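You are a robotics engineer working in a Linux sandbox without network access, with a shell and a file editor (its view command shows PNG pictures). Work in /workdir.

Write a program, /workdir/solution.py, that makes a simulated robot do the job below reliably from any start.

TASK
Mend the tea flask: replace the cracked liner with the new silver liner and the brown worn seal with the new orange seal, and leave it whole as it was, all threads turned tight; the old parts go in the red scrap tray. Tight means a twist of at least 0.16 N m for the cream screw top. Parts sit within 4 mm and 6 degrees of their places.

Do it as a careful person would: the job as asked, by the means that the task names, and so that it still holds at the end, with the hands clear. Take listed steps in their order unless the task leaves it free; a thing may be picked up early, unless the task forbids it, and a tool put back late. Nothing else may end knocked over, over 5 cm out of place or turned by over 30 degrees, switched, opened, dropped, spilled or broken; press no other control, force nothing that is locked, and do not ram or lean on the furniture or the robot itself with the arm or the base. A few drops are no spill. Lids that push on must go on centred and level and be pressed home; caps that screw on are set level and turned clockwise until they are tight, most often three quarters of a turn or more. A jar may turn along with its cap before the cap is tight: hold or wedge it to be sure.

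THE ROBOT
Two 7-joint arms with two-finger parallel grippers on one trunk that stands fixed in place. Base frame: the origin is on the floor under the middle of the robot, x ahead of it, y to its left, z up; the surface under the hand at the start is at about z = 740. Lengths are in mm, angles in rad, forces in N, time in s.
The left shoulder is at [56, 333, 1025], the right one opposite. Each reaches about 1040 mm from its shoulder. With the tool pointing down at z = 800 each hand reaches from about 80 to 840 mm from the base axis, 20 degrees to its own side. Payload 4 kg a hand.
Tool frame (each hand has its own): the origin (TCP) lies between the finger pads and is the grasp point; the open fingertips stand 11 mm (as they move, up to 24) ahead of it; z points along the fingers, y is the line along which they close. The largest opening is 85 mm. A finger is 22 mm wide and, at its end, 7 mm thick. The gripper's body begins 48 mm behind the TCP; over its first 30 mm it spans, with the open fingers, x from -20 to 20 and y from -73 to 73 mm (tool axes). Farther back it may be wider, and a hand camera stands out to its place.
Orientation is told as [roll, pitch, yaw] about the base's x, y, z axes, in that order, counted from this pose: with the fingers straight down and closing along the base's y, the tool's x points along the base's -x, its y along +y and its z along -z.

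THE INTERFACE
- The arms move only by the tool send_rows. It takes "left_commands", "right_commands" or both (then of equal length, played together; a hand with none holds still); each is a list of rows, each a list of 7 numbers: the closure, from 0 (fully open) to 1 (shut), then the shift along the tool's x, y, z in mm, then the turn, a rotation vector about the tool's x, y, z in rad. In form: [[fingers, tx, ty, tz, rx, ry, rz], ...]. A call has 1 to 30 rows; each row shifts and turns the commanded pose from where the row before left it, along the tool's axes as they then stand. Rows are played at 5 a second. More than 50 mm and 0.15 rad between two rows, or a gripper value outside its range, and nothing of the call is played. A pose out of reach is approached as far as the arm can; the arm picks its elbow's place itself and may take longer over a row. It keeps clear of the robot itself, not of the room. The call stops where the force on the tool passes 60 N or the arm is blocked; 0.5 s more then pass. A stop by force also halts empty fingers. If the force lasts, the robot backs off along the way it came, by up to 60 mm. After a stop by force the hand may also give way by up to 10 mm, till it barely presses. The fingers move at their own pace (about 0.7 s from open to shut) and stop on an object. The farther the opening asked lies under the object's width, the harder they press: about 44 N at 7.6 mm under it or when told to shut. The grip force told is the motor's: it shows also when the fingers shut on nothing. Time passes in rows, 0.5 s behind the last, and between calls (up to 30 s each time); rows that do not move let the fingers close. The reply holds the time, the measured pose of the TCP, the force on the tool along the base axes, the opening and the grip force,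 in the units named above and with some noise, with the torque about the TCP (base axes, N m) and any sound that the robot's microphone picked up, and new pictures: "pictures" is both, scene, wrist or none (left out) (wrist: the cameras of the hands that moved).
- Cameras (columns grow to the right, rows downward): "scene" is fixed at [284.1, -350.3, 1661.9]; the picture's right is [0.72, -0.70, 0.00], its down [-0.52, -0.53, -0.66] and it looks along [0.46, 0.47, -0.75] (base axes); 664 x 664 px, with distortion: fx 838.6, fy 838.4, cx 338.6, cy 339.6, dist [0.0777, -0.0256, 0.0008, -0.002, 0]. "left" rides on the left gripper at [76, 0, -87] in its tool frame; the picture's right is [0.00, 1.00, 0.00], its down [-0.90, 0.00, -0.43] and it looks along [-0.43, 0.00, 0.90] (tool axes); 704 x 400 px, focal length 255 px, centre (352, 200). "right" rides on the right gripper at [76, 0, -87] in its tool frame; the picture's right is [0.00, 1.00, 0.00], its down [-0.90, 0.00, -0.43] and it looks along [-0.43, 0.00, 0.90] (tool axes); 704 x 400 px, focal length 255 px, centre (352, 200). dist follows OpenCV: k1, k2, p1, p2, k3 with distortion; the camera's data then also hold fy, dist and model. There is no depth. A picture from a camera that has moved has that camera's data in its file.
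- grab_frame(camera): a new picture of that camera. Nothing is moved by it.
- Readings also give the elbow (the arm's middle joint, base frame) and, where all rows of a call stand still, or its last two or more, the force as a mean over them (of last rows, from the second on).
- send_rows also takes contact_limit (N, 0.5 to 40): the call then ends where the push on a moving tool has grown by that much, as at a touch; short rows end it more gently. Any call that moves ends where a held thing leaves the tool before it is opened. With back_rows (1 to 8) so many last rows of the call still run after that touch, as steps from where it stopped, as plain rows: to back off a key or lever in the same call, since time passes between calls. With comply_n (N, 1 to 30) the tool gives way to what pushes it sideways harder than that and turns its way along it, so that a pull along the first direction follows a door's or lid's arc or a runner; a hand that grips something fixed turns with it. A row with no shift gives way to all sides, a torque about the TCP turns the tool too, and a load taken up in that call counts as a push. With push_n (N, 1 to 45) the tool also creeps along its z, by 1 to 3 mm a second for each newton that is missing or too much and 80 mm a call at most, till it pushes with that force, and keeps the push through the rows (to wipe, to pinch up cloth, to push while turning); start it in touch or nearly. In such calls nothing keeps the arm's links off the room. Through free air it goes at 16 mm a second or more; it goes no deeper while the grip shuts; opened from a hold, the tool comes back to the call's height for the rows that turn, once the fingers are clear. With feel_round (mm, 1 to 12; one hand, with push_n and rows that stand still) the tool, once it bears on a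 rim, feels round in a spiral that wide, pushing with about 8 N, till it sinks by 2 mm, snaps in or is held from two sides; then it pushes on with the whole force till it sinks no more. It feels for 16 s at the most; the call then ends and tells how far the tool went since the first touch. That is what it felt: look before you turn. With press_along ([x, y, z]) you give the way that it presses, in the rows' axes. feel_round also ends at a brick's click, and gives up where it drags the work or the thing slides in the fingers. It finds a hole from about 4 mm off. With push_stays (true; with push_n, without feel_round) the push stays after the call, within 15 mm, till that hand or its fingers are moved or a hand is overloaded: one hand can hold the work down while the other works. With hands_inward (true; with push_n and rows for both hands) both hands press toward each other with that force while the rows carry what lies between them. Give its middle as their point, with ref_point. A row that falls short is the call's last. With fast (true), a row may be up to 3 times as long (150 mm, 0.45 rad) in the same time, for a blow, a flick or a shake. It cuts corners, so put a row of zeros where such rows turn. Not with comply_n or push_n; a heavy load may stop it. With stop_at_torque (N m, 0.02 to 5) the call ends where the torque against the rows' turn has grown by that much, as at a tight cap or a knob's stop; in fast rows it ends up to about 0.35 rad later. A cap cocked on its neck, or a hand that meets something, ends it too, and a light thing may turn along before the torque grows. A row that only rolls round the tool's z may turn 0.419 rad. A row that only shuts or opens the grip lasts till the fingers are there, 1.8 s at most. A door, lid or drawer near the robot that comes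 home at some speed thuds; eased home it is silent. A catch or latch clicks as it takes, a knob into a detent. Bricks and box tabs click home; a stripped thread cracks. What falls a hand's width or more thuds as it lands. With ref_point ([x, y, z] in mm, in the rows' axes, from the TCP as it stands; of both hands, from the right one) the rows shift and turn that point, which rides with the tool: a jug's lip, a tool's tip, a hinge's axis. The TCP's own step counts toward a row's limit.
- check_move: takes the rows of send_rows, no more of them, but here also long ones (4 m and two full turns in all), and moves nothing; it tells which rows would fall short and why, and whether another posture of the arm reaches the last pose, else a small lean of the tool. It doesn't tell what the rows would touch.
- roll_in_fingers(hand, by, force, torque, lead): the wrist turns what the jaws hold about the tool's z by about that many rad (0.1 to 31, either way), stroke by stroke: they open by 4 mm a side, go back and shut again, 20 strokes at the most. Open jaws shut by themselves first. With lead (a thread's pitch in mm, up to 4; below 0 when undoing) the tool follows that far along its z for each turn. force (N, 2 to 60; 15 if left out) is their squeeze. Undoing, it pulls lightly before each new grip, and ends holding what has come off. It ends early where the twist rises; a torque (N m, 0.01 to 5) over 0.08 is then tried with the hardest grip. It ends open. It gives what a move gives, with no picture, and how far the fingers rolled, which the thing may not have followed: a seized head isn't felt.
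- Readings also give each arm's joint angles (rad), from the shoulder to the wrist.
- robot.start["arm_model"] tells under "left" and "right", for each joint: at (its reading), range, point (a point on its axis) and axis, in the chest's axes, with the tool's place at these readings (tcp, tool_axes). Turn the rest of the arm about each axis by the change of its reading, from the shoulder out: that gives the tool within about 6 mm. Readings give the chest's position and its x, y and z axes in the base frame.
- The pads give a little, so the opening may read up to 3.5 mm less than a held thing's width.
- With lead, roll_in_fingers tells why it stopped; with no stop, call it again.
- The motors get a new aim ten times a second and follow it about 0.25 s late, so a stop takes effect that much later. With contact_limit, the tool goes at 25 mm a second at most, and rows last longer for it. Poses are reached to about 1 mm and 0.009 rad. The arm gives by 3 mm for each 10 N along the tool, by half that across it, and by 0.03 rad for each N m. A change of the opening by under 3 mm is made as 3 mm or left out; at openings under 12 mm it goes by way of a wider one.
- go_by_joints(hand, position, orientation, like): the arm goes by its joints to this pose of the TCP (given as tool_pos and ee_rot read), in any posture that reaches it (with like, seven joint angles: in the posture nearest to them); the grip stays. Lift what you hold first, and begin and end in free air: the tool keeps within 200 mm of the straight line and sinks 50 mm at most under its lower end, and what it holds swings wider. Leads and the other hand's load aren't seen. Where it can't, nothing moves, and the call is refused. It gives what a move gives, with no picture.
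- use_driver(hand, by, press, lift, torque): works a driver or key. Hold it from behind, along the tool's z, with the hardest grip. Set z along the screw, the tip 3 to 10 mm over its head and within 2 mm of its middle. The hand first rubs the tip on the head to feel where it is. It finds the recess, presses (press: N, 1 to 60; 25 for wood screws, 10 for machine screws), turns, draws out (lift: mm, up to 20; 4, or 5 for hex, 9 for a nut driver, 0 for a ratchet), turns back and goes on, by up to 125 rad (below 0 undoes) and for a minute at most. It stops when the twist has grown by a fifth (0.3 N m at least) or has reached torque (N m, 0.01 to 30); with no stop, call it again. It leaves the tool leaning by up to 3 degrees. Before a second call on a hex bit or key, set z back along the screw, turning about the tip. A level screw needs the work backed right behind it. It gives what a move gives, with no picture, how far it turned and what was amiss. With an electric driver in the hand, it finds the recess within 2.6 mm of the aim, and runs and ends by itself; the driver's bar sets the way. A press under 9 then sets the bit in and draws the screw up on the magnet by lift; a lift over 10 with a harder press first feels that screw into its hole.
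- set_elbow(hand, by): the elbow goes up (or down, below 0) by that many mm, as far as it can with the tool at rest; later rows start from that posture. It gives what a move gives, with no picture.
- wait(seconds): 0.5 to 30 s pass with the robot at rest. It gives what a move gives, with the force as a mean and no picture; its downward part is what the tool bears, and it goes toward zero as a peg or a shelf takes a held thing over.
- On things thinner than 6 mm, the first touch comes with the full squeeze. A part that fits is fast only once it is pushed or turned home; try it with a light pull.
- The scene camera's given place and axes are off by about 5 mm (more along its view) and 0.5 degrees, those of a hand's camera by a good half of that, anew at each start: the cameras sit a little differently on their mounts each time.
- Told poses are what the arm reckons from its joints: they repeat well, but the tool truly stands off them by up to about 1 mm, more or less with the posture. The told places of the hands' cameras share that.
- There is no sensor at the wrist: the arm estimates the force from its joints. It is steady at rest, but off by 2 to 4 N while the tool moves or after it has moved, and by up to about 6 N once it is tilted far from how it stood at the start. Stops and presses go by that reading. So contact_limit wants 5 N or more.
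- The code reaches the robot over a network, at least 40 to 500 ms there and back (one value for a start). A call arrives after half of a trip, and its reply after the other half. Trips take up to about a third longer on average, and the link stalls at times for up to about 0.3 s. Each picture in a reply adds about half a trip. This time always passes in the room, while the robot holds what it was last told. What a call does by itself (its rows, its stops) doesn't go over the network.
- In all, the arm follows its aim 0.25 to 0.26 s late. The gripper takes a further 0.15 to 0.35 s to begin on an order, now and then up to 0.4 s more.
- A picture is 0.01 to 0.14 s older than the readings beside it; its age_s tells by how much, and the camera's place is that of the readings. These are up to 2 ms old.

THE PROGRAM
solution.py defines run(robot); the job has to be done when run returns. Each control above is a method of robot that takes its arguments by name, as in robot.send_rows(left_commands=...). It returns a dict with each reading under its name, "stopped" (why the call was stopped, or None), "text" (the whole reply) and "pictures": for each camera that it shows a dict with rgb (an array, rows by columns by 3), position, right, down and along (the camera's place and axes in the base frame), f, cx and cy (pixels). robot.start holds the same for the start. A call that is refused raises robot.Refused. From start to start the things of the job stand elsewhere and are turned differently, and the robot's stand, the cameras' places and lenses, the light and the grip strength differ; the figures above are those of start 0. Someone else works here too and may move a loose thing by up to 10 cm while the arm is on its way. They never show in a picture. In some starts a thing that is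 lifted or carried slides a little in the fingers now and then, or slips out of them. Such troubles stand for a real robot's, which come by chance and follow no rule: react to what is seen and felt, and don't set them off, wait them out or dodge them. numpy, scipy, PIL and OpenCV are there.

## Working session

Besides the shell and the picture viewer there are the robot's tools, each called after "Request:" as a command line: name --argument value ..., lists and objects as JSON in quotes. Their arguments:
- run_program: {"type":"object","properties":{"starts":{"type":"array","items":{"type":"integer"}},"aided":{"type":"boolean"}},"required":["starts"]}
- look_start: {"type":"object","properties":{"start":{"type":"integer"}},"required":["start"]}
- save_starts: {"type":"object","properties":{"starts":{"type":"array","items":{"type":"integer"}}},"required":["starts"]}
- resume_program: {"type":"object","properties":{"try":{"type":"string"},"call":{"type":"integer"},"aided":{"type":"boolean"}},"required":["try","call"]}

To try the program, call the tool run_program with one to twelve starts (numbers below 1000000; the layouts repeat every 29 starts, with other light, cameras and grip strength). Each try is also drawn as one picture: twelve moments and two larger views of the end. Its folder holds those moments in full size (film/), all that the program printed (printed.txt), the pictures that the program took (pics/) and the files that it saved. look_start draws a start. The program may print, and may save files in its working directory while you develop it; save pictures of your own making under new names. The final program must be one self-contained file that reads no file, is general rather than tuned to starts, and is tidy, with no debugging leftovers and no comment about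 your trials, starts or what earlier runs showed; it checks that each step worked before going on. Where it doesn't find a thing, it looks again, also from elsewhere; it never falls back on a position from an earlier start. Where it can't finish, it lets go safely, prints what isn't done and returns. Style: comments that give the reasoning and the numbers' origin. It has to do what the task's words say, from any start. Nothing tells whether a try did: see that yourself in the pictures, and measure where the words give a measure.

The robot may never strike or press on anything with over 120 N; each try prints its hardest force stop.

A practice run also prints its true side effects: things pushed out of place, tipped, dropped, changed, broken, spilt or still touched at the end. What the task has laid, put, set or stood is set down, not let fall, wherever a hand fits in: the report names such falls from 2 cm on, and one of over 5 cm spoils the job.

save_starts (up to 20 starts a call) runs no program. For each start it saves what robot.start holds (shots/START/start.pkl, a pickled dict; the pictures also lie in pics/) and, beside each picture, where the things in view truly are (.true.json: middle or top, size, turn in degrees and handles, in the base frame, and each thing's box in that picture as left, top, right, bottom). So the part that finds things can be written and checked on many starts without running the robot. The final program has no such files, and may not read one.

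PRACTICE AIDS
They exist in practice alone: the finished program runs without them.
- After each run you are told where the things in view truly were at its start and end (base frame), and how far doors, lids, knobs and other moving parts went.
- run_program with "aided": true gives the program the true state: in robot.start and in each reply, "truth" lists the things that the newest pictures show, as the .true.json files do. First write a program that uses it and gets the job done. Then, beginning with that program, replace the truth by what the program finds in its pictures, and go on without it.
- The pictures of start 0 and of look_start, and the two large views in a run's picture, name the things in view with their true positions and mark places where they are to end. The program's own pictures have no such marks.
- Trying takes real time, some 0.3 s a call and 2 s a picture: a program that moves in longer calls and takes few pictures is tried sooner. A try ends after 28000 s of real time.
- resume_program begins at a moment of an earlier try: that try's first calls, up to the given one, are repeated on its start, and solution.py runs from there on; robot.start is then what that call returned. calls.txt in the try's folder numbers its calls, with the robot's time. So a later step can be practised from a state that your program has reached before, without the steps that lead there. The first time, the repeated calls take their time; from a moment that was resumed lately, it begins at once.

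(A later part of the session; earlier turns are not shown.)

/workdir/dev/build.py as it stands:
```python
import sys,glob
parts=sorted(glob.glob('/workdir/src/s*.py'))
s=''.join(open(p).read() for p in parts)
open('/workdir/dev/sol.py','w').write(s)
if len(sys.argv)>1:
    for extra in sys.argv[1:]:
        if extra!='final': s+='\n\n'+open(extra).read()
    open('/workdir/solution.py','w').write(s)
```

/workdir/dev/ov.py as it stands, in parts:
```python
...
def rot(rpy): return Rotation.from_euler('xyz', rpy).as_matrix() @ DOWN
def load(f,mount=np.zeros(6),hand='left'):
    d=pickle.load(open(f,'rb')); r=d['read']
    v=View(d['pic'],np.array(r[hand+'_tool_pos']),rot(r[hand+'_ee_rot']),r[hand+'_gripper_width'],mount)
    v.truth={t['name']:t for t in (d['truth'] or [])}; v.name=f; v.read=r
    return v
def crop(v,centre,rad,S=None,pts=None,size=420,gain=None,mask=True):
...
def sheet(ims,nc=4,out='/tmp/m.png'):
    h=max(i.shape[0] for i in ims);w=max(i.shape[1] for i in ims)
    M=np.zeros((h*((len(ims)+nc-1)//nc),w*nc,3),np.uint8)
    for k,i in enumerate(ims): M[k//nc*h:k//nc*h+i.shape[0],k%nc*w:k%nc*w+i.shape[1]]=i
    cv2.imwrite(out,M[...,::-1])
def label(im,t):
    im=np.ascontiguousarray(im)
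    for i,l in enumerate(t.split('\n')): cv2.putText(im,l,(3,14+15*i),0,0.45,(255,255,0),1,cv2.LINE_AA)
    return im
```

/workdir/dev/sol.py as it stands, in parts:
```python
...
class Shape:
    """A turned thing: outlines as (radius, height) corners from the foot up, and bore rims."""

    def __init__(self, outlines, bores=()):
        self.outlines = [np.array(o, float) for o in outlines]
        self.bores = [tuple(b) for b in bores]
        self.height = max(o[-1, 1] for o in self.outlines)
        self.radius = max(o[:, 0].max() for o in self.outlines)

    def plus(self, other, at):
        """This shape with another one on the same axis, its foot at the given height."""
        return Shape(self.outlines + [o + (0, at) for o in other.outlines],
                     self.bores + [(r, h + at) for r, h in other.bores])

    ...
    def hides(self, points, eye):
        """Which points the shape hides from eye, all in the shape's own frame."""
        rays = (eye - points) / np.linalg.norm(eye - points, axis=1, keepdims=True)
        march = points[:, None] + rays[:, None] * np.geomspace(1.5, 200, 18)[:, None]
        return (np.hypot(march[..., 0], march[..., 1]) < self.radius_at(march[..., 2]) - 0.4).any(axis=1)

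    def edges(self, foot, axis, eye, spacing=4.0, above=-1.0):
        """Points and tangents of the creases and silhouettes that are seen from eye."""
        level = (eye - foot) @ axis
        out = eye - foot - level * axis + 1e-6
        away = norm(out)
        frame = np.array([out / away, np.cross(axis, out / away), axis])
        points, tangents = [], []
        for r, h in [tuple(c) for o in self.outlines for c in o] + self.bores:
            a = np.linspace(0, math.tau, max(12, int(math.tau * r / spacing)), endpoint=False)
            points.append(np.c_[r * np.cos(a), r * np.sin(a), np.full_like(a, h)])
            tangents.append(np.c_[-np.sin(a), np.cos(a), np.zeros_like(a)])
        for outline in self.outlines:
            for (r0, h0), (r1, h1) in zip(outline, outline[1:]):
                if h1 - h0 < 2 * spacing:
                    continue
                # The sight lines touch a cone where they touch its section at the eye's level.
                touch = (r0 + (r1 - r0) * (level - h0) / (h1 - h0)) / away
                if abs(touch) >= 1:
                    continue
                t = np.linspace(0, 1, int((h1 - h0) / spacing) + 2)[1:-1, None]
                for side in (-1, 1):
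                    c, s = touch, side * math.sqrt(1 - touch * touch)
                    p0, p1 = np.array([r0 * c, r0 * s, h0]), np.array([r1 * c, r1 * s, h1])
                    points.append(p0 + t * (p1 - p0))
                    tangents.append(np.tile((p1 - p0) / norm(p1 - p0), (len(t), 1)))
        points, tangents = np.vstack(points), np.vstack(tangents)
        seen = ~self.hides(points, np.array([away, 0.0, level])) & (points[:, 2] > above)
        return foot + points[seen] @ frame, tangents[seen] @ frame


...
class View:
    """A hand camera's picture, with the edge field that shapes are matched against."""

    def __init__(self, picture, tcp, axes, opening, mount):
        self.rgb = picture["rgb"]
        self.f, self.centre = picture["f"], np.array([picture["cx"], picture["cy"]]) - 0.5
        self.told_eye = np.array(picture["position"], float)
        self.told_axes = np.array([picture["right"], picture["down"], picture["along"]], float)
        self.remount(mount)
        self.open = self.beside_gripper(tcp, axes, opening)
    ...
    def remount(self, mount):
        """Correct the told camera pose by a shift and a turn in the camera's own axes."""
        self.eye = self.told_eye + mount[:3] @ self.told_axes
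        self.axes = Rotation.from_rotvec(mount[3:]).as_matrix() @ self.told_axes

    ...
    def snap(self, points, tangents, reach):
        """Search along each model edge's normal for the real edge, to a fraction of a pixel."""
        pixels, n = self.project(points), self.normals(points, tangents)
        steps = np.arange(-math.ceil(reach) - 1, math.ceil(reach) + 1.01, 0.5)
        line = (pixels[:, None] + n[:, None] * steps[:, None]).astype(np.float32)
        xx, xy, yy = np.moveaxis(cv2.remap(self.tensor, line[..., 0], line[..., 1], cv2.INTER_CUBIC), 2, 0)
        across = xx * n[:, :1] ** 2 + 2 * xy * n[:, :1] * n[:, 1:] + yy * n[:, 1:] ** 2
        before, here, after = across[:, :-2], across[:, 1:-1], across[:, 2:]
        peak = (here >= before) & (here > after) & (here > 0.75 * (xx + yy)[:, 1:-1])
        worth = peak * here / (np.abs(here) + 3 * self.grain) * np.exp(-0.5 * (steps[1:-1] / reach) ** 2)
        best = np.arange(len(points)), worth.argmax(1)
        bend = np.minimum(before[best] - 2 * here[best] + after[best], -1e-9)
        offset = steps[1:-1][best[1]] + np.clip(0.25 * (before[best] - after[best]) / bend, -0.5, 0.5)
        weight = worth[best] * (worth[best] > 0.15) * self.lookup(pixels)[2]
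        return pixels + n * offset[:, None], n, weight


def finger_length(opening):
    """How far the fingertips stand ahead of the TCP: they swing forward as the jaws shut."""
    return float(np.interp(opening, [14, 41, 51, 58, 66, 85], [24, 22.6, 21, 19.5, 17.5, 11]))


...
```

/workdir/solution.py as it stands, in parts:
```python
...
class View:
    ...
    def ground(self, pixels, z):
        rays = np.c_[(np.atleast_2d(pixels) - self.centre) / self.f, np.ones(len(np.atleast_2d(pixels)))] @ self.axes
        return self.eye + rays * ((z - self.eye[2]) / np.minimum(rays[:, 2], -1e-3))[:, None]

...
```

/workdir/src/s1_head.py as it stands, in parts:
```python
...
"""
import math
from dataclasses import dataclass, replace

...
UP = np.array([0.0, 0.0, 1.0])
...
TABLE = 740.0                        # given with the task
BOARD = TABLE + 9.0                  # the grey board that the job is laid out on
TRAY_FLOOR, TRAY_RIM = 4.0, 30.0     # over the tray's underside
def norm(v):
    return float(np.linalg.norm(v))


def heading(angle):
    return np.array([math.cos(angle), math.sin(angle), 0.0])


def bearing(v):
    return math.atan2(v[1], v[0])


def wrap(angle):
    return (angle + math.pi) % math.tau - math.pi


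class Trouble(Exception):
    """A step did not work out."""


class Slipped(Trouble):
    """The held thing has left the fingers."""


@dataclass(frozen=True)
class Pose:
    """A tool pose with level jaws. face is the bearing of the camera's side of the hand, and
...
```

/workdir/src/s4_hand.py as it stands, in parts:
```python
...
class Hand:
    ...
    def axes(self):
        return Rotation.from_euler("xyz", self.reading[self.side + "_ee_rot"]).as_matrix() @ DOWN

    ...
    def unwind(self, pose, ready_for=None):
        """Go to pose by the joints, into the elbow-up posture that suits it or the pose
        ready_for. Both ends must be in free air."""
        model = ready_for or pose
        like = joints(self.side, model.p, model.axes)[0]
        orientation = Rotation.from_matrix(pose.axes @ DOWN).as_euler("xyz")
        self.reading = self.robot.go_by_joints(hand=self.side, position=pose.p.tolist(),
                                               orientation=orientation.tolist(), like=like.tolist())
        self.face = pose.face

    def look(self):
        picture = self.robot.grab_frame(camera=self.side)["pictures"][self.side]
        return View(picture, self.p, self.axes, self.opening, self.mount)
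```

View /tmp/m.png

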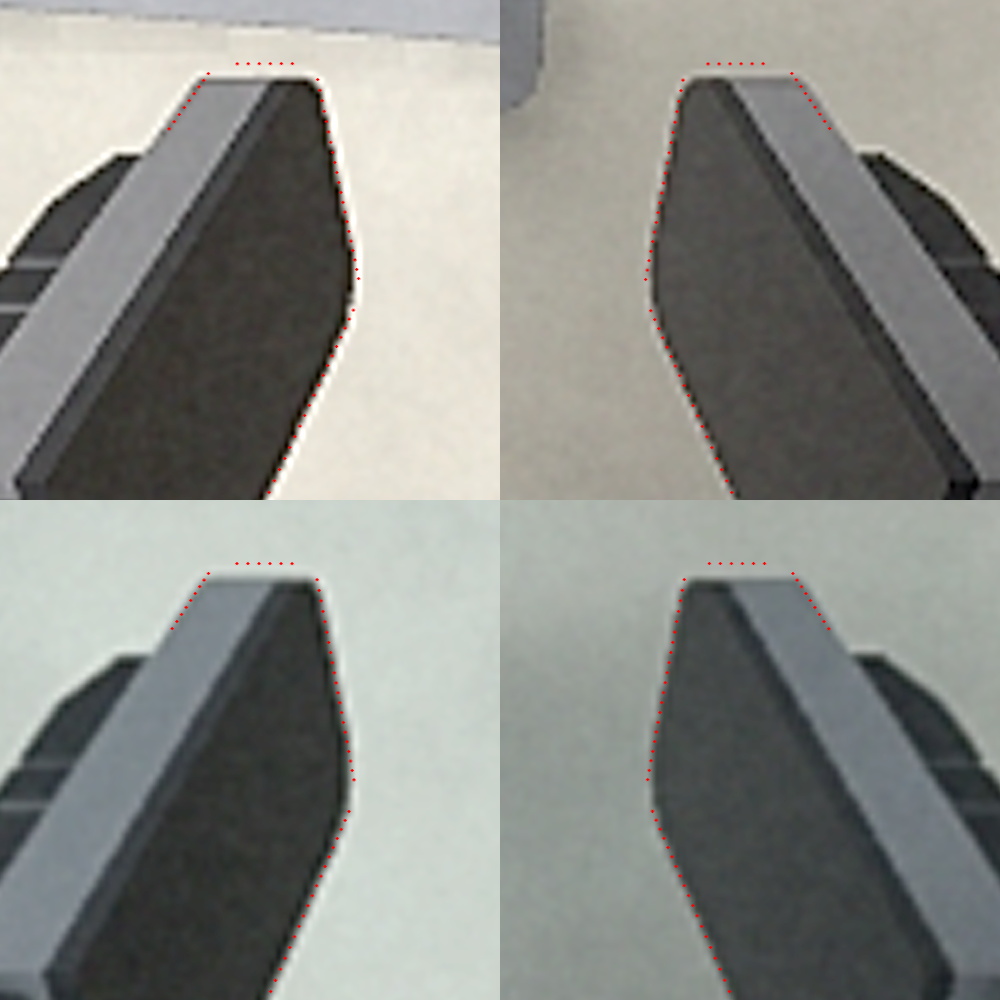

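```bash
cd /workdir; python3 - <<'E'
p='src/s1_head.py'; s=open(p).read()
s=s.replace("import math\n","import copy\nimport math\n")
s=s.replace('''def wrap(angle):
    return (angle + math.pi) % math.tau - math.pi
''','''def wrap(angle):
    return (angle + math.pi) % math.tau - math.pi


def apart(a, b):
    """Distance as seen from above."""
    return np.linalg.norm(a[..., :2] - b[..., :2], axis=-1)


def grid(centre, reach, step):
    """A level square of points around centre, as rows by columns by 3."""
    line = step * np.arange(-(reach // step), reach // step + 1)
    return centre + np.dstack([*np.meshgrid(line, line, indexing="ij"), np.zeros((len(line),) * 2)])
''')
open(p,'w').write(s)
E
cat > src/s2_vision.py <<'E'


# ---------------------------------------------------------------- shapes

class Shape:
    """A turned thing: outlines as (radius, height) corners from the foot up, and bore rims."""

    def __init__(self, outlines, bores=(), above=-1.0):
        self.outlines = [np.array(o, float) for o in outlines]
        self.bores = [tuple(b) for b in bores]
        self.above = above           # edges below this height are not looked for
        self.height = max(o[-1, 1] for o in self.outlines)
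        self.radius = max(o[:, 0].max() for o in self.outlines)

    def plus(self, other, at):
        """This shape with another one on the same axis, its foot at the given height."""
        return Shape(self.outlines + [o + (0, at) for o in other.outlines],
                     self.bores + [(r, h + at) for r, h in other.bores])

    def over(self, height):
        return Shape(self.outlines, self.bores, height)

    def radius_at(self, h):
        return np.max([np.interp(h, o[:, 1], o[:, 0], left=0, right=0) for o in self.outlines], axis=0)

    def slices(self, foot, axis):
        """Centres and radii of cross sections, close enough together to stand for the solid."""
        h = np.linspace(0, self.height, math.ceil(self.height / 14) + 1)
        radii = np.max([self.radius_at(h + d) for d in (-4, 0, 4)], axis=0)
        return foot + np.outer(h, axis), np.where(radii > 0, radii, self.radius)

    def rings(self, foot, axis, grow=0.0):
        """Ten points round each cross section."""
        centres, radii = self.slices(foot, axis)
        a = np.linspace(0, math.tau, 10, endpoint=False)
        circle = np.c_[np.cos(a), np.sin(a)] @ np.linalg.svd([axis])[2][1:]
        return centres[:, None] + (radii + grow)[:, None, None] * circle

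    def hides(self, points, eye):
        """Which points the shape hides from eye, all in the shape's own frame."""
        rays = (eye - points) / np.linalg.norm(eye - points, axis=1, keepdims=True)
        march = points[:, None] + rays[:, None] * np.geomspace(1.5, 200, 18)[:, None]
        return (np.hypot(march[..., 0], march[..., 1]) < self.radius_at(march[..., 2]) - 0.4).any(axis=1)

    def edges(self, foot, axis, eye, spacing=4.0):
        """Points and tangents of the creases and silhouettes that are seen from eye."""
        level = (eye - foot) @ axis
        out = eye - foot - level * axis + 1e-6
        away = norm(out)
        frame = np.array([out / away, np.cross(axis, out / away), axis])
        points, tangents = [], []
        for r, h in [tuple(c) for o in self.outlines for c in o] + self.bores:
            a = np.linspace(0, math.tau, max(12, int(math.tau * r / spacing)), endpoint=False)
            points.append(np.c_[r * np.cos(a), r * np.sin(a), np.full_like(a, h)])
            tangents.append(np.c_[-np.sin(a), np.cos(a), np.zeros_like(a)])
        for outline in self.outlines:
            for (r0, h0), (r1, h1) in zip(outline, outline[1:]):
                if h1 - h0 < 2 * spacing:
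                    continue
                # The sight lines touch a cone where they touch its section at the eye's level.
                touch = (r0 + (r1 - r0) * (level - h0) / (h1 - h0)) / away
                if abs(touch) >= 1:
                    continue
                for side in (-1, 1):
                    c, s = touch, side * math.sqrt(1 - touch * touch)
                    line = segment((r0 * c, r0 * s, h0), (r1 * c, r1 * s, h1), spacing)
                    points.append(line[0])
                    tangents.append(line[1])
        points, tangents = np.vstack(points), np.vstack(tangents)
        seen = ~self.hides(points, np.array([away, 0.0, level])) & (points[:, 2] > self.above)
        return foot + points[seen] @ frame, tangents[seen] @ frame


def segment(a, b, spacing):
    """Points and tangents between two ends."""
    a, b = np.array(a, float), np.array(b, float)
    t = np.linspace(0, 1, int(norm(b - a) / spacing) + 2)[1:-1, None]
    return a + t * (b - a), np.tile((b - a) / norm(b - a), (len(t), 1))


def joined(segments):
    return tuple(np.vstack(column) for column in zip(*segments))


# The parts as measured in calibrated pictures.
BODY = Shape([[(47, 0), (47, 107)], [(45.4, 107), (45.4, 125)]], [(41, 125)])
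LINER = Shape([[(37.8, 13), (37.8, 109.5), (21, 130.5), (21, 160)]], [(15.6, 160)])
COLLAR = Shape([[(44.8, 1.5), (27.5, 14.7), (27.5, 28)]], [(22, 28)])
SEAL = Shape([[(25.4, 0), (25.4, 14)]], [(15.1, 14)])
TOP = Shape([[(50.5, 0), (50.5, 18), (33, 38.5), (33, 63.4)], [(24, 63.4), (24, 85)], [(18.3, 85.5), (18.3, 97)]])
CUP = Shape([[(29, 0), (29, 43.2), (26.2, 46)]])
# The handle is a bent tube; its middle line as (distance from the flask's axis, height).
HANDLE, HANDLE_RADIUS = [(50, 98), (78, 98), (87, 89), (87, 30), (78, 21), (50, 21)], 7.0


# ---------------------------------------------------------------- pictures

def finger_length(opening):
    """How far the fingertips stand ahead of the TCP: they swing forward as the jaws shut."""
    return float(np.interp(opening, [14, 41, 51, 58, 66, 85], [24, 22.6, 21, 19.5, 17.5, 11]))


def gripper_blocks(opening):
    """Convex blocks, in the tool frame, that hold what the hand's camera sees of its own hand."""
    half, tip = opening / 2, finger_length(opening)
    blocks = [[(x, y, z) for x in (-22, 22) for y in (-45, 45) for z in (-47, -70)]]
    for s in (-1, 1):
        pad = (half - 1, tip + 1), (half + 9, tip + 1), (half - 1, tip - 40), (half + 19, tip - 40)
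        links = (half, tip - 40), (half + 19, tip - 38), (half + 36, -52), (min(half, 10), -60)
        blocks.append([(x, s * y, z) for x in (-12, 12) for y, z in pad])
        blocks.append([(x, s * y, z) for x in (-20, 20) for y, z in links])
    return np.array(blocks, float)


class View:
    """A hand camera's picture, with the edge field that shapes are matched against."""

    def __init__(self, picture, mount):
        self.rgb = picture["rgb"]
        self.f, self.centre = picture["f"], np.array([picture["cx"], picture["cy"]]) - 0.5
        self.told_eye = np.array(picture["position"], float)
        self.told_axes = np.array([picture["right"], picture["down"], picture["along"]], float)
        self.remount(mount)
        self.open = np.pad(np.ones(np.array(self.rgb.shape[:2]) - 4, bool), 2)
        # The square root evens out the contrast of dark and bright parts.
        image = cv2.GaussianBlur(np.sqrt(self.rgb.astype(np.float32)), (0, 0), 0.7)
        gx = cv2.Scharr(image, cv2.CV_32F, 1, 0, scale=1 / 32)
        gy = cv2.Scharr(image, cv2.CV_32F, 0, 1, scale=1 / 32)
        self.tensor = np.dstack([(gx * gx).sum(2), (gx * gy).sum(2), (gy * gy).sum(2)])
        xx, xy, yy = np.moveaxis(self.tensor, 2, 0)
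        # Most of a picture is plain, so the median gradient is the grain.
        self.grain = 4 * float(np.median(xx + yy)) + 1e-3
        # Edge direction as a doubled angle, of length 1 on any clear edge and 0 on plain ground.
        field = np.dstack([xx - yy, 2 * xy]) / (xx + yy + 3 * self.grain)[..., None]
        self.field = cv2.GaussianBlur(field, (0, 0), 0.8)
        # Hue as log(red / green) and log(green / blue). The room is nearly grey, so the median
        # of these is the colour cast.
        logs = np.log(cv2.GaussianBlur(self.rgb.astype(np.float32), (0, 0), 1.0) + 3)
        hue = logs[..., :2] - logs[..., 1:]
        self.hue = hue - np.median(hue, axis=(0, 1))

    def remount(self, mount):
        """Correct the told camera pose by a shift and a turn in the camera's own axes."""
        self.eye = self.told_eye + mount[:3] @ self.told_axes
        self.axes = Rotation.from_rotvec(mount[3:]).as_matrix() @ self.told_axes

    def without(self, blocks):
        """This view with the given convex blocks of points masked out."""
        mask = np.zeros(self.open.shape, np.uint8)
        for block in blocks:
            if ((block - self.eye) @ self.axes[2]).min() > 5:
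                cv2.fillConvexPoly(mask, cv2.convexHull(self.project(block).round().astype(np.int32)), 1)
        view = copy.copy(self)
        view.open = self.open & (cv2.dilate(mask, np.ones((5, 5), np.uint8)) == 0)
        return view

    def blurred(self, pixels):
        """This view with wider edges, for a search in coarse steps."""
        view = copy.copy(self)
        view.field = cv2.GaussianBlur(self.field, (0, 0), pixels)
        return view

    def project(self, points):
        q = (points - self.eye) @ self.axes.T
        return self.centre + self.f * q[..., :2] / np.maximum(q[..., 2:], 1.0)

    def lookup(self, pixels):
        """Nearest pixel indices, and which of them are open to view."""
        column = np.clip(pixels[..., 0].round(), 0, self.open.shape[1] - 1).astype(int)
        row = np.clip(pixels[..., 1].round(), 0, self.open.shape[0] - 1).astype(int)
        return row, column, self.open[row, column]

    def hue_at(self, points):
        row, column, seen = self.lookup(self.project(points))
        return self.hue[row, column], seen

    def normals(self, points, tangents):
        along = self.project(points + 0.5 * tangents) - self.project(points - 0.5 * tangents)
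        along /= np.linalg.norm(along, axis=-1, keepdims=True) + 1e-9
        return np.stack([-along[..., 1], along[..., 0]], axis=-1)

    def agreement(self, points, tangents, shifts=np.zeros((1, 3))):
        """For each shift of the model's edges: the share of them that the picture's edges run
        along, and the share that is in view."""
        n = self.normals(points, tangents)
        doubled = np.c_[n[:, 0] ** 2 - n[:, 1] ** 2, 2 * n[:, 0] * n[:, 1]].astype(np.float32)
        row, column, seen = self.lookup(self.project(points + shifts[:, None]))
        match = np.einsum("spk,pk,sp->s", self.field[row, column], doubled, seen)
        return match / max(len(points), 1), seen.sum(1) / max(len(points), 1)

    def snap(self, points, tangents, reach):
        """Search along each model edge's normal for the real edge, to a fraction of a pixel."""
        pixels, n = self.project(points), self.normals(points, tangents)
        steps = np.arange(-math.ceil(reach) - 1, math.ceil(reach) + 1.01, 0.5)
        line = (pixels[:, None] + n[:, None] * steps[:, None]).astype(np.float32)
        xx, xy, yy = np.moveaxis(cv2.remap(self.tensor, line[..., 0], line[..., 1], cv2.INTER_CUBIC), 2, 0)
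        across = xx * n[:, :1] ** 2 + 2 * xy * n[:, :1] * n[:, 1:] + yy * n[:, 1:] ** 2
        before, here, after = across[:, :-2], across[:, 1:-1], across[:, 2:]
        peak = (here >= before) & (here > after) & (here > 0.75 * (xx + yy)[:, 1:-1])
        worth = peak * here / (np.abs(here) + 3 * self.grain) * np.exp(-0.5 * (steps[1:-1] / reach) ** 2)
        best = np.arange(len(points)), worth.argmax(1)
        bend = np.minimum(before[best] - 2 * here[best] + after[best], -1e-9)
        offset = steps[1:-1][best[1]] + np.clip(0.25 * (before[best] - after[best]) / bend, -0.5, 0.5)
        weight = worth[best] * (worth[best] > 0.15) * self.lookup(pixels)[2]
        return pixels + n * offset[:, None], n, weight


def score(match, seen):
    """The matching share of the edges in view. A thing that is mostly hidden can't score high."""
    return match / np.maximum(seen, 0.6)


def rate(views, shape, foot, axis):
    return float(score(*np.sum([view.agreement(*shape.edges(foot, axis, view.eye)) for view in views], axis=0))[0])


def scan(views, shape, feet, axis):
    """The score of the shape with its foot at each of the given places."""
    patches = np.unique(feet[:, :2] // 130, axis=0, return_inverse=True)[1].ravel()
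    sums = np.zeros((2, len(feet)))
    # The outline changes little within a patch, so one model serves the whole of it.
    for patch in range(patches.max() + 1):
        here = patches == patch
        middle = feet[here].mean(0)
        for view in views:
            sums[:, here] += view.agreement(*shape.edges(middle, axis, view.eye, shape.radius / 4), feet[here] - middle)
    return score(*sums)


def fit(views, edges, pose_of, start, spread, reaches=(4, 3, 2, 1.5, 1.2)):
    """Fit pose_of(parameters) = (foot, axis) so that edges(foot, axis, eye, spacing) lie on those
    in the views. spread says how far each parameter may be expected from its start value."""
    start, spread = np.array(start, float), np.array(spread, float)
    x = start.copy()
    for reach in reaches:
        foot, axis = pose_of(x)
        matches = []
        for view in views:
            points, tangents = edges(foot, axis, view.eye, 2.0)
            matches.append((view, points - foot, *view.snap(points, tangents, reach)))

        def misfit(y):
            foot_y, axis_y = pose_of(y)
            turn = np.cross(axis, axis_y)
            errors = [((view.project(foot_y + p + np.cross(turn, p)) - found) * n).sum(1)
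                      for view, p, found, n, _ in matches]
            return np.concatenate(errors)

        weight = np.concatenate([m[4] for m in matches])
        for _ in range(3):
            e = misfit(x)
            jacobian = np.array([(misfit(x + d) - e) / 0.01 for d in np.diag(0.01 * spread)]).T
            w = weight / (1 + (e / (0.4 * reach)) ** 2)
            step = np.linalg.solve(jacobian.T @ (jacobian * w[:, None]) + np.eye(len(x)),
                                   -jacobian.T @ (w * e) - (x - start) / spread)
            x = x + step * spread
    return x


def settle(views, shape, foot, axis, shift, lean):
    """Refine a pose whose place is good to shift (x, y, z) and whose axis is good to lean."""
    middle = foot + axis * shape.height / 2
    across = np.linalg.svd([axis])[2][1:]

    def pose_of(x):
        leant = (axis + x[3:] @ across) / norm(axis + x[3:] @ across)
        return middle + x[:3] - leant * shape.height / 2, leant

    return pose_of(fit(views, shape.edges, pose_of, np.zeros(5), [*shift, lean, lean]))


def find_mount(picture, tcp, axes):
    """How the camera truly sits, from where it sees the wide open fingertips. They are about as
    far from it as the work is, so the small tilt that they can't tell hardly matters."""
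    # The pad's back edge and tip, and the finger's rounded end and outer edge, in the tool frame.
    outline = [((-10.6, 42.6, -20), (-10.6, 42.6, 6)), ((-8, 42.6, 9.6), (7, 42.6, 9.6)),
               ((11, 43.5, 6.3), (11, 49, 6.3)), ((11, 49.1, -2), (11, 49.1, 5))]
    points, tangents = joined(segment(*np.array(ends) * (1, s, 1), 0.7) for ends in outline for s in (-1, 1))
    points, tangents = tcp + points @ axes.T, tangents @ axes.T
    view = View(picture, np.zeros(6))
    shifts = np.mgrid[-12:13, -12:13, -14:15].reshape(3, -1).T * (1, 1, 2)
    rough = shifts[view.agreement(points[::3], tangents[::3], -shifts @ view.axes)[0].argmax()]

    def pose_of(mount):
        view.remount(mount)
        return tcp, UP

    return fit([view], lambda *_: (points, tangents), pose_of, [*rough, 0, 0, 0],
               [4, 4, 8, 1e-4, 1e-4, 0.005], reaches=(3, 2, 1.5))


def find_handle(views, shape, foot, bearings):
    """The bearing at which a handle on the flask matches the pictures best, and its score."""
    scores = []
    for angle in bearings:
        corners = [r * heading(angle) + h * UP for r, h in HANDLE]
        middle, tangents = joined(segment(a, b, 3.0) for a, b in zip(corners, corners[1:]))
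        sums = np.zeros((2, 1))
        for view in views:
            aside = np.cross(tangents, foot + middle - view.eye)
            aside *= HANDLE_RADIUS / (np.linalg.norm(aside, axis=1, keepdims=True) + 1e-9)
            points = np.vstack([middle + aside, middle - aside])
            shown = ~shape.hides(points, view.eye - foot)
            sums += shown.mean() * np.array(view.agreement(foot + points[shown], np.vstack([tangents] * 2)[shown]))
        scores.append(score(*sums)[0])
    return bearings[np.argmax(scores)], max(scores)
E
cat > src/s3_world.py <<'E'


# ---------------------------------------------------------------- the things on the table

# The limits lie about halfway between each colour's hue and its nearest neighbour's.
def is_orange(hue):
    return (hue[..., 0] > 0.3) & (hue[..., 1] > 0.25)


def is_red(hue):
    return (hue[..., 0] > 0.33) & (hue[..., 1] < 0.25)


def is_teal(hue):
    return hue[..., 0] < -0.2


def is_brown(hue):
    return (hue[..., 0] > 0.09) & ~is_orange(hue) & (hue[..., 1] > 0.03)


@dataclass(frozen=True)
class Grip:
    """A way to hold an upright part from above."""
    tips: float                      # height of the fingertips over the part's foot
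    width: float                     # what the jaws read when they hold it
    opening: float                   # of the jaws before and after
    shut: float = 0.0                # the opening asked while it is held
    aside: float = 0.0               # of the TCP from the part's axis, along the jaws
    most_tilt: float = 0.9

    def pose(self, foot, axis, face, tilt):
        # A tilted finger, 22 mm wide, reaches lowest with its corner.
        height = self.tips + finger_length(self.width) * math.cos(tilt) + 11 * math.sin(tilt)
        return Pose(foot + height * axis + self.aside * heading(face - math.pi / 2), face, tilt)


@dataclass(eq=False)
class Part:
    name: str
    shape: Shape
    grip: Grip
    seat: float = 0.0                # height of its foot in the whole flask
    colour: object = None            # a test that the hue of its upper end passes
    foot: np.ndarray = None          # None while its place isn't known
    axis: np.ndarray = None

    @property
    def middle(self):
        return self.foot + self.axis * self.shape.height / 2

    @property
    def upright(self):
        # Standing half on the board's edge leans a part by 0.2 rad at the most.
        return self.axis[2] > math.cos(0.45)


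@dataclass(frozen=True)
class Rectangle:
    centre: np.ndarray
    yaw: float                       # of its first side
    size: tuple

    def at(self, u, v):
        return self.centre + u * heading(self.yaw) + v * heading(self.yaw + math.pi / 2)

    def inset(self, points):
        """How far inside it the points lie; below 0 outside."""
        u, v = ((points - self.centre) @ heading(self.yaw + turn) for turn in (0, math.pi / 2))
        return np.minimum(self.size[0] / 2 - np.abs(u), self.size[1] / 2 - np.abs(v))


MAP_STEP = 5.0
MAP = grid(np.array([600.0, 150.0, 0.0]), 800, MAP_STEP)[60:-60]     # all that the arms can reach


def best_rectangle(evidence, size, yaws, rim=0.0):
    """Where on the map a rectangle holds the most evidence, less that in a rim around it."""
    cells = grid(np.zeros(3), math.hypot(*size) / 2 + 1.5 * rim + MAP_STEP, MAP_STEP)
    found = []
    for yaw in yaws:
        inset = Rectangle(np.zeros(3), yaw, size).inset(cells)
        inside = np.clip(inset / MAP_STEP + 0.5, 0, 1)
        kernel = inside / inside.sum()
        if rim:
            around = (inset > -rim) - inside
            kernel -= around / around.sum()
        response = cv2.filter2D(evidence.astype(np.float32), -1, kernel, borderType=cv2.BORDER_CONSTANT)
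        found.append((response.max(), Rectangle(MAP.reshape(-1, 3)[response.argmax()], yaw, size)))
    return max(found, key=lambda item: item[0])


def find_board(views):
    """The board is bluer than the table around it. Its first side points away from the robot."""
    hues, seen = zip(*(view.hue_at(MAP + BOARD * UP) for view in views))
    blue, seen = np.clip(-np.sum(hues, axis=-1), -0.15, 0.15), np.array(seen)
    contrast, board = best_rectangle((blue * seen).sum(0) / np.maximum(seen.sum(0), 1), (280, 800),
                                     np.radians(np.arange(-30, 30.1, 0.5)), rim=30)
    return board if contrast > 0.04 else None


def find_tray(views, known=None):
    """The tray stands where both its floor and its rim are seen red, whatever the viewpoint."""
    red, seen = np.zeros((2, *MAP.shape[:2]), bool)
    for view in views:
        (low, low_seen), (high, high_seen) = (view.hue_at(MAP + z * UP) for z in (BOARD, BOARD + TRAY_RIM))
        red |= is_red(low) & is_red(high) & low_seen & high_seen
        seen |= low_seen & high_seen
    evidence = 2.0 * red - seen
    share, tray = best_rectangle(evidence, (210, 140), np.radians(np.arange(0, 180, 2)))
    if share < 0.3 or known and share < evidence[known.inset(MAP) > 0].mean() + 0.1:
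        return known
    return tray


def table_edge(views, start, way):
    """How far from start the table reaches along way: up to the first long straight edge."""
    steps = np.arange(30.0, 500.0, 2.0)
    line = segment(*(start + side * 140 * np.cross(UP, way) for side in (-1, 1)), 4.0)
    scores = score(*np.sum([view.agreement(*line, np.outer(steps, way)) for view in views], axis=0))
    return steps[np.argmax(scores > max(0.3, 0.6 * scores.max()))] if scores.max() > 0.3 else steps[-1]


class Bench:
    """What is known of the table and of the things on it."""

    def __init__(self, views, board, tray):
        self.board, self.tray = board, tray
        front = board.at(-140, 0) + TABLE * UP
        self.near = front[0] - table_edge(views, front, heading(math.pi))
        corner = np.array([self.near + 150, board.at(0, 400)[1], TABLE])
        self.left = corner[1] + table_edge(views, corner, heading(math.pi / 2))
        self.things = []             # the flask and the parts that are loose on the table

    def on_ground(self, points):
        """The points, brought to the height of the table, the board or the tray's floor."""
        z = np.where(self.board.inset(points) > 0, BOARD, TABLE)
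        under_tray = BOARD if self.board.inset(self.tray.centre) > 0 else TABLE
        z = np.where(self.tray.inset(points) > 0, under_tray + TRAY_FLOOR, z)
        return points * (1, 1, 0) + z[..., None] * UP

    def inland(self, points):
        """Distance from the table's edges and from the leaflet behind the board."""
        behind = (points - self.board.at(140, 0)) @ heading(self.board.yaw)
        return np.minimum(np.minimum(points[..., 0] - self.near, self.left - points[..., 1]), -behind)

    def flat(self, points):
        """The radius of the level ground around each point."""
        return np.min([self.inland(points), np.abs(self.board.inset(points)), np.abs(self.tray.inset(points))], axis=0)

    def others(self, part):
        return [thing for thing in self.things if thing is not part and thing.foot is not None]

    def discs(self, without=None):
        """The obstacles as upright cylinders: x, y, radius and the height of the top."""
        discs = []
        for thing in self.others(without):
            centres, radii = thing.shape.slices(thing.foot, thing.axis)
            discs.append(np.c_[centres[:, :2], radii, centres[:, 2] + radii * norm(thing.axis[:2])])
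        corners = [self.tray.at(u, v) for u, v in ((-103, -68), (103, -68), (103, 68), (-103, 68), (-103, -68))]
        for a, b in zip(corners, corners[1:]):
            discs.append([(*p[:2], 6, BOARD + TRAY_RIM) for p in np.linspace(a, b, 9)[1:]])
        # The leaflet, 265 mm high, leans back from the left part of the board's far edge and rises
        # 2 mm for each one. Very wide cylinders make the steps of that slope.
        discs.append([(*self.board.at(140 + depth + 4000, 280)[:2], 4000, TABLE + 2 * depth + 25)
                      for depth in range(0, 121, 12)])
        return np.vstack(discs)

    def blocks(self, without=None):
        """Convex blocks that hold the known things, to mask them out of a picture."""
        blocks = []
        for thing in self.others(without):
            rings = thing.shape.rings(thing.foot, thing.axis, grow=4.0)
            blocks += list(np.concatenate([rings[:-1], rings[1:]], axis=1))
        return blocks

    def places(self, part, centre, reach, step):
        """Points of the ground around centre where the part could be."""
        points = grid(centre, reach, step).reshape(-1, 3)
        free = (self.inland(points) > 0) & (points[:, 1] > MAP[0, 0, 1])
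        for thing in self.others(part):
            free &= apart(points, thing.middle) > 0.7 * (thing.shape.radius + part.shape.radius)
        return self.on_ground(points[free])

    def sighting(self, part, views, places, axis, keep=3):
        """The best of the places for the part's middle to be over, with the axis as given:
        its score, and the refined foot and axis."""
        shape = part.shape
        rest = shape.height / 2 * abs(axis[2]) + shape.radius * norm(axis[:2])
        feet = places + rest * UP - axis * shape.height / 2
        scores = scan(views, shape, feet, axis) * self.painted(part, views, feet, axis)
        return scores.max(), feet[scores.argmax()], axis

    @staticmethod
    def painted(part, views, feet, axis):
        """1 for the feet at which the part's upper end shows its colour, less where it doesn't."""
        if part.colour is None:
            return 1.0
        end = part.shape.rings(np.zeros(3), axis, grow=-5.0)[-1]
        right, seen = np.zeros((2, len(feet)))
        for view in views:
            hue, shown = view.hue_at(feet[:, None] + end)
            right += (part.colour(hue) & shown).sum(1)
            seen += shown.sum(1)
        return np.clip(0.3 + 1.4 * right / np.maximum(seen, 1), 0, 1)
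E
python3 - <<'E'
p='/workdir/src/s4_hand.py'; s=open(p).read()
a=s.index("    def look(self):")
s=s[:a]+'''    def shoot(self):
        """A picture, with the pose and the opening that it was taken at."""
        return self.robot.grab_frame(camera=self.side)["pictures"][self.side], self.p, self.axes, self.opening

    def view(self, picture, p, axes, opening):
        return View(picture, self.mount).without(p + gripper_blocks(opening) @ axes.T)

    def look(self):
        return self.view(*self.shoot())
'''
open(p,'w').write(s)
E
cat > dev/lg.py <<'E'
import sys; sys.path.insert(0,'/workdir/dev')
from ov import *
def loadlog(run):
    d=glob.glob('/workdir/runs/%s'%run)[0] if '/' not in run else run
    log=pickle.load(open(d+'/log.pkl','rb'))
    for n,kw,r in log:
        if isinstance(r,dict):
            for k,v in (r.get('pictures') or {}).items():
                v['rgb']=cv2.imdecode(v['rgb'],cv2.IMREAD_UNCHANGED)
    return log
def shots(log,hand='left'):
    out=[];last={};truth={}
    for i,(n,kw,r) in enumerate(log):
        if not isinstance(r,dict): continue
        if hand+'_tool_pos' in r: last=r
        for t in r.get('truth') or []: truth[t['name']]=t
        if hand in (r.get('pictures') or {}):
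            out.append((r['pictures'][hand],np.array(last[hand+'_tool_pos']),rot(last[hand+'_ee_rot']),last[hand+'_gripper_width'],i,dict(truth),last))
    return out
def views(log,mount=None,only=None):
    S=shots(log); out=[]
    if mount is None: mount=np.median([find_mount(*s[:3]) for s in S[1:4]],0)
    for k,(pic,p,A,w,i,truth,last) in enumerate(S):
        if only is not None and i not in only: continue
        v=View(pic,mount).without(p+gripper_blocks(w)@A.T); v.call=i; v.truth=truth; v.read=last; v.p=p; v.A=A; v.mount=mount; out.append(v)
    return out
def alltruth(log):
    T={}
    for n,_,r in log:
        if isinstance(r,dict):
            for t in r.get('truth') or []: T.setdefault(t['name'],t)
    return T
if __name__=='__main__':
    S=shots(loadlog(sys.argv[1])); print([s[4] for s in S])
    sel=[int(a) for a in sys.argv[2:]]
    sheet([label(s[0]['rgb'].copy(),'call %d'%s[4]) for s in S if s[4] in sel],2)
E
python3 dev/build.py; cd dev; cat > /tmp/a.py <<'E'
import sys,time; sys.path.insert(0,'/workdir/dev')
from lg import *
FULL=BODY.plus(TOP,112).plus(CUP,175)
for d in sorted(glob.glob('/workdir/runs/026_*')):
    log=loadlog(d); t0=time.time(); vs=views(log); T=alltruth(log); V=vs[1:4]
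    board=find_board(V); tray=find_tray(V); B=Bench(V,board,tray)
    tb=T['grey painted board']; tt=T['scrap']
    print(d[-7:],vs[0].mount[:3],'board',board.centre[:2]-tb['centre'][:2],'%.1f'%(np.degrees(board.yaw)-90-tb['yaw']),'tray',tray.centre[:2]-tt['top'][:2],'%.0f'%((np.degrees(tray.yaw)-tt['yaw'])%180-90),'edges %.0f %.0f'%(B.near,B.left),'%.1fs'%(time.time()-t0))
    o=[]
    for n,part in (('teal flask cup',Part('f',FULL,None,colour=is_teal)),('new orange seal',Part('s',SEAL,None,colour=is_orange)),('new silver liner',Part('l',LINER,None))):
        t0=time.time(); true=np.array(T[n]['centre']); W=[v.without(B.blocks()).blurred(0.8) for v in V]
        pl=B.places(part,board.centre,650,4.); near=apart(pl,true)<30
        a=B.sighting(part,W,pl[near],UP); b=B.sighting(part,W,pl[~near],UP); 
        f,ax=settle(W,part.shape,a[1],UP,(4,4,1),0.005); f2,ax2=settle(W,part.shape,b[1],UP,(4,4,1),0.005)
        W=[v.without(B.blocks()) for v in V]
        o.append('%.2f/%.2f -> %.2f/%.2f %s'%(a[0],b[0],rate(W,part.shape,f,ax),rate(W,part.shape,f2,ax2),(f-true)[:2].round(1)))
        if n=='teal flask cup': h,s=find_handle(V,FULL,f,np.radians(np.arange(-180,180,2.))); o.append('h %.0f %.2f'%(np.degrees(h)-T['teal tea flask']['yaw'],s))
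        if n!='new silver liner': part.foot,part.axis=f,ax; B.things.append(part)
    t0=time.time(); W=[v.without(B.blocks()).blurred(2.) for v in V]; pl=B.places(part,board.centre,650,10.)
    R=sorted([B.sighting(part,W,pl,heading(a)) for a in np.radians(np.arange(0,360,15))],key=lambda r:-r[0]); W=[v.without(B.blocks()) for v in V]
    for r in R[:3]:
        f,ax=settle(W,LINER,r[1],r[2],(6,6,1),0.1); o.append('ly %.2f->%.2f %s %.0f'%(r[0],rate(W,LINER,f,ax),(f+80*ax-true)[:2].round(0),np.degrees(bearing(ax))))
    print('    ',*o,'%.1fs'%(time.time()-t0),sep=' | ')
E
python3 /tmp/a.py
```

```text
start13 [-1.86  0.68  3.07] board [ 15. 134.] 0.5 tray [ 0. -3.] 1 edges 53 1280 1.5s
     | 0.57/0.09 -> 0.71/0.10 [-0.3 -1.7] | h 0 0.51 | 0.82/0.08 -> 0.89/0.29 [-0.7 -2.1] | 0.40/0.27 -> 0.45/0.19 [ 0.1 -3.7] | ly 0.25->0.23 [-163. -627.] -1 | ly 0.22->0.16 [-153. -634.] 169 | ly 0.20->0.21 [-172. -685.] -15 | 7.9s
start14 [ 3.85  2.97 -1.47] board [ -4. 140.] -0.5 tray [-2.  0.] 1 edges 102 1198 1.7s
     | 0.58/0.09 -> 0.69/0.09 [-1.  -0.1] | h 1 0.43 | 0.80/0.09 -> 0.90/0.30 [-0.5  1.4] | 0.36/0.21 -> 0.48/0.20 [-0.   0.3] | ly 0.25->0.29 [-125. -288.] 92 | ly 0.23->0.26 [ -53. -449.] 3 | ly 0.22->0.27 [-545. -608.] -20 | 8.5s
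start16 [ 2.47 -0.35 -0.15] board [  0. 158.] 0.5 tray [ 0. -2.] 2 edges 67 1258 1.7s
     | 0.58/0.08 -> 0.70/0.14 [ 0.7 -1.8] | h -0 0.55 | 0.81/0.10 -> 0.89/0.38 [ 0.7 -2.2] | 0.48/0.25 -> 0.55/0.23 [ 2.5 -3.6] | ly 0.26->0.32 [  29. -374.] 0 | ly 0.23->0.24 [   2. -374.] -179 | ly 0.23->0.26 [  -0. -403.] -90 | 8.4s
start21 [-0.25  0.52  1.24] board [  5. 135.] -0.5 tray [3. 0.] -1 edges 2 1118 1.6s
     | 0.57/0.14 -> 0.71/0.18 [-0.  -1.3] | h 0 0.47 | 0.85/0.08 -> 0.90/0.21 [-0.4 -0.5] | 0.36/0.24 -> 0.45/0.19 [0.4 0. ] | ly 0.22->0.19 [-106. -614.] -1 | ly 0.20->0.16 [-137. -612.] -176 | ly 0.19->0.15 [-103. -611.] 16 | 8.3s
start22 [ 0.17 -0.6  -4.33] board [ -1. 140.] 0.0 tray [4. 0.] 1 edges 330 786 1.7s
     | 0.62/0.08 -> 0.69/0.11 [-0.4  1.1] | h 0 0.47 | 0.83/0.08 -> 0.87/0.27 [-1.3  0.1] | 0.31/0.20 -> 0.39/0.20 [-0.4  1.3] | ly 0.23->0.29 [ -75. -552.] 3 | ly 0.22->0.30 [-105. -580.] -90 | ly 0.20->0.26 [ -62. -547.] -179 | 5.0s
start23 [ 1.92  0.77 -1.35] board [ -3. 160.] 0.5 tray [2. 0.] -2 edges -68 1108 1.7s
     | 0.67/0.19 -> 0.76/0.20 [-0.7  0.8] | h 1 0.36 | 0.83/0.07 -> 0.90/0.24 [-0.7  0.5] | 0.35/0.22 -> 0.48/0.19 [-0.1 -0.6] | ly 0.31->0.47 [-233. -663.] -0 | ly 0.22->0.29 [-219. -643.] -90 | ly 0.22->0.30 [-232. -632.] -2 | 7.0s
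start26 [-1.56 -0.31  7.55] board [ -9. 156.] 0.0 tray [-3.  1.] 0 edges 12 1273 1.4s
     | 0.60/0.10 -> 0.69/0.16 [-2.  -2.3] | h 1 0.55 | 0.79/0.09 -> 0.86/0.27 [-1.7 -2.6] | 0.40/0.23 -> 0.49/0.25 [-0.4  0.5] | ly 0.24->0.23 [  62. -541.] 1 | ly 0.21->0.24 [  33. -571.] -89 | ly 0.17->0.13 [  45. -541.] -179 | 6.4s
_start3 [ 1.04  0.62 -3.4 ] board [ -3. 157.] 0.5 tray [-1.  2.] 2 edges -23 1128 1.4s
     | 0.72/0.22 -> 0.78/0.27 [-1.1  1.1] | h 0 0.51 | 0.86/0.08 -> 0.92/0.25 [-1.7  2. ] | 0.13/0.22 -> 0.13/0.23 [30.1  1.9] | ly 0.35->0.47 [7. 1.] 180 | ly 0.34->0.41 [10. -8.] -169 | ly 0.25->0.32 [7. 7.] 169 | 6.6s
_start5 [  1.64   0.55 -14.44] board [-1.  1.] -0.5 tray [-1.  0.] 0 edges 82 1043 1.6s
     | 0.65/0.10 -> 0.71/0.14 [1.2 0.4] | h 1 0.47 | 0.82/0.10 -> 0.88/0.37 [1.6 0.2] | 0.36/0.16 -> 0.40/0.11 [2.7 0.6] | ly 0.31->0.15 [-406. -800.] 152 | ly 0.27->0.30 [-457. -797.] -124 | ly 0.26->0.30 [-426. -822.] 136 | 7.9s
_start7 [-2.26 -0.29 -3.2 ] board [  0. 154.] 1.0 tray [-2. -1.] 0 edges 329 785 1.7s
     | 0.67/0.10 -> 0.77/0.17 [-0.6 -1.6] | h 0 0.55 | 0.85/0.10 -> 0.91/0.34 [ 0.  -0.9] | 0.06/0.25 -> 0.06/0.23 [-14.4  -9.1] | ly 0.30->0.36 [ 204. -575.] 0 | ly 0.29->0.32 [ 170. -574.] 179 | ly 0.23->0.27 [-1. -8.] -166 | 5.1s
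_start8 [0.92 1.36 2.8 ] board [  9. 145.] -0.5 tray [-3. -1.] 0 edges 7 1277 1.6s
     | 0.63/0.15 -> 0.74/0.16 [-2.   1.1] | h 1 0.51 | 0.80/0.08 -> 0.89/0.20 [-1.6  0.9] | 0.47/0.26 -> 0.58/0.18 [-1.8  1.4] | ly 0.22->0.21 [   1. -667.] 164 | ly 0.21->0.12 [   1. -669.] 179 | ly 0.19->0.20 [-158. -665.] -13 | 8.0s
_start9 [-0.6   4.22 -0.26] board [ 1. -2.] 0.5 tray [-1. -3.] 0 edges 32 1198 1.6s
     | 0.64/0.18 -> 0.72/0.22 [-1.3  0.1] | h 1 0.59 | 0.89/0.08 -> 0.94/0.29 [-0.8 -1.1] | 0.18/0.20 -> 0.21/0.24 [28.1 10. ] | ly 0.27->0.32 [5. 0.] -178 | ly 0.25->0.27 [ 1. 94.] 93 | ly 0.23->0.21 [ 13. -17.] -163 | 8.0s
```

```bash
cd /workdir; python3 - <<'E'
p='src/s3_world.py'; s=open(p).read()
s=s.replace('''    blue, seen = np.clip(-np.sum(hues, axis=-1), -0.15, 0.15), np.array(seen)
''','''    blue = -np.sum(hues, axis=-1)
    seen = np.array(seen) & (np.abs(blue) < 0.25)        # strong colours are things on top
''')
s=s.replace('''        blocks = []
        for thing in self.others(without):
            rings''','''        blocks = []
        if with_tray:
            blocks.append(np.array([self.tray.at(u, v) + z * UP for u in (-108, 108) for v in (-73, 73)
                                    for z in (TABLE, BOARD + TRAY_RIM)]))
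        for thing in self.others(without):
            rings''').replace("def blocks(self, without=None):","def blocks(self, without=None, with_tray=True):")
open(p,'w').write(s)
E
python3 dev/build.py; cd dev; cat > /tmp/b.py <<'E'
import sys,time; sys.path.insert(0,'/workdir/dev')
from lg import *
ims=[]
for d in sorted(glob.glob('/workdir/runs/026_*')):
    log=loadlog(d); t0=time.time(); vs=views(log); T=alltruth(log); V=vs[1:4]
    board=find_board(V); tb=T['grey painted board']
    o=[]
    front = board.at(-140, 0) + TABLE * UP
    for start,way in ((front,heading(math.pi)),(np.array([front[0]-100,board.at(0,400)[1],TABLE]),heading(math.pi/2))):
        steps = np.arange(30.0, 500.0, 2.0)
        line = segment(*(start + side * 140 * np.cross(UP, way) for side in (-1, 1)), 4.0)
        S=np.sum([view.agreement(*line, np.outer(steps, way)) for view in V], axis=0); sc=score(*S)
        pk=[i for i in range(1,len(sc)-1) if sc[i]>=sc[max(0,i-5):i+6].max() and sc[i]>0.15]
        o.append([('%d'%abs((start+steps[i]*way)@way),'%.2f'%sc[i],'%.1f'%S[1,0 if 0 else i]) for i in pk])
    print(d[-7:],board.centre[:2]-tb['centre'][:2],'%.1f'%(np.degrees(board.yaw)-90-tb['yaw']),o)
    if T['new silver liner'].get('tilt',0)>10:
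        c=np.array(T['new silver liner']['centre']); ax=heading(np.radians(T['new silver liner']['yaw']+(90 if T['new silver liner']['yaw']>0 else -90)))
        for v in vs[:3]:
            P,Tt=LINER.edges(c-80*ax,ax,v.eye,8.); ims.append(label(crop(v,c,100,pts=P,size=400),'%.2f %.2f'%tuple(np.ravel(v.agreement(P,Tt)))))
sheet(ims,3)
E
python3 /tmp/b.py
```

```text
start13 [ 0. -1.] 0.5 [[], [('835', '0.72', '1.2')]]
start14 [1. 0.] -0.5 [[('327', '0.89', '0.6')], [('741', '0.70', '1.3')]]
start16 [ 0. -2.] 0.5 [[], [('833', '0.84', '1.4')]]
start21 [0. 0.] -0.5 [[], [('736', '0.83', '0.7')]]
start22 [-1.  0.] 0.5 [[('326', '0.52', '0.4')], [('787', '0.78', '1.5')]]
start23 [-3.  0.] 0.5 [[], [('687', '0.82', '0.6')]]
start26 [-4. -4.] -0.5 [[], [('836', '0.71', '1.1')]]
_start3 [-3.  7.] -0.5 [[], [('689', '0.78', '0.9')]]
_start5 [-1.  1.] -0.5 [[], [('738', '0.76', '1.2')]]
_start7 [ 0. -1.] 0.5 [[('325', '0.71', '0.5')], [('787', '0.86', '1.5')]]
_start8 [-1.  0.] -0.5 [[], [('841', '0.80', '0.9')]]
_start9 [ 1. -2.] 0.5 [[], [('885', '0.77', '1.3')]]
```

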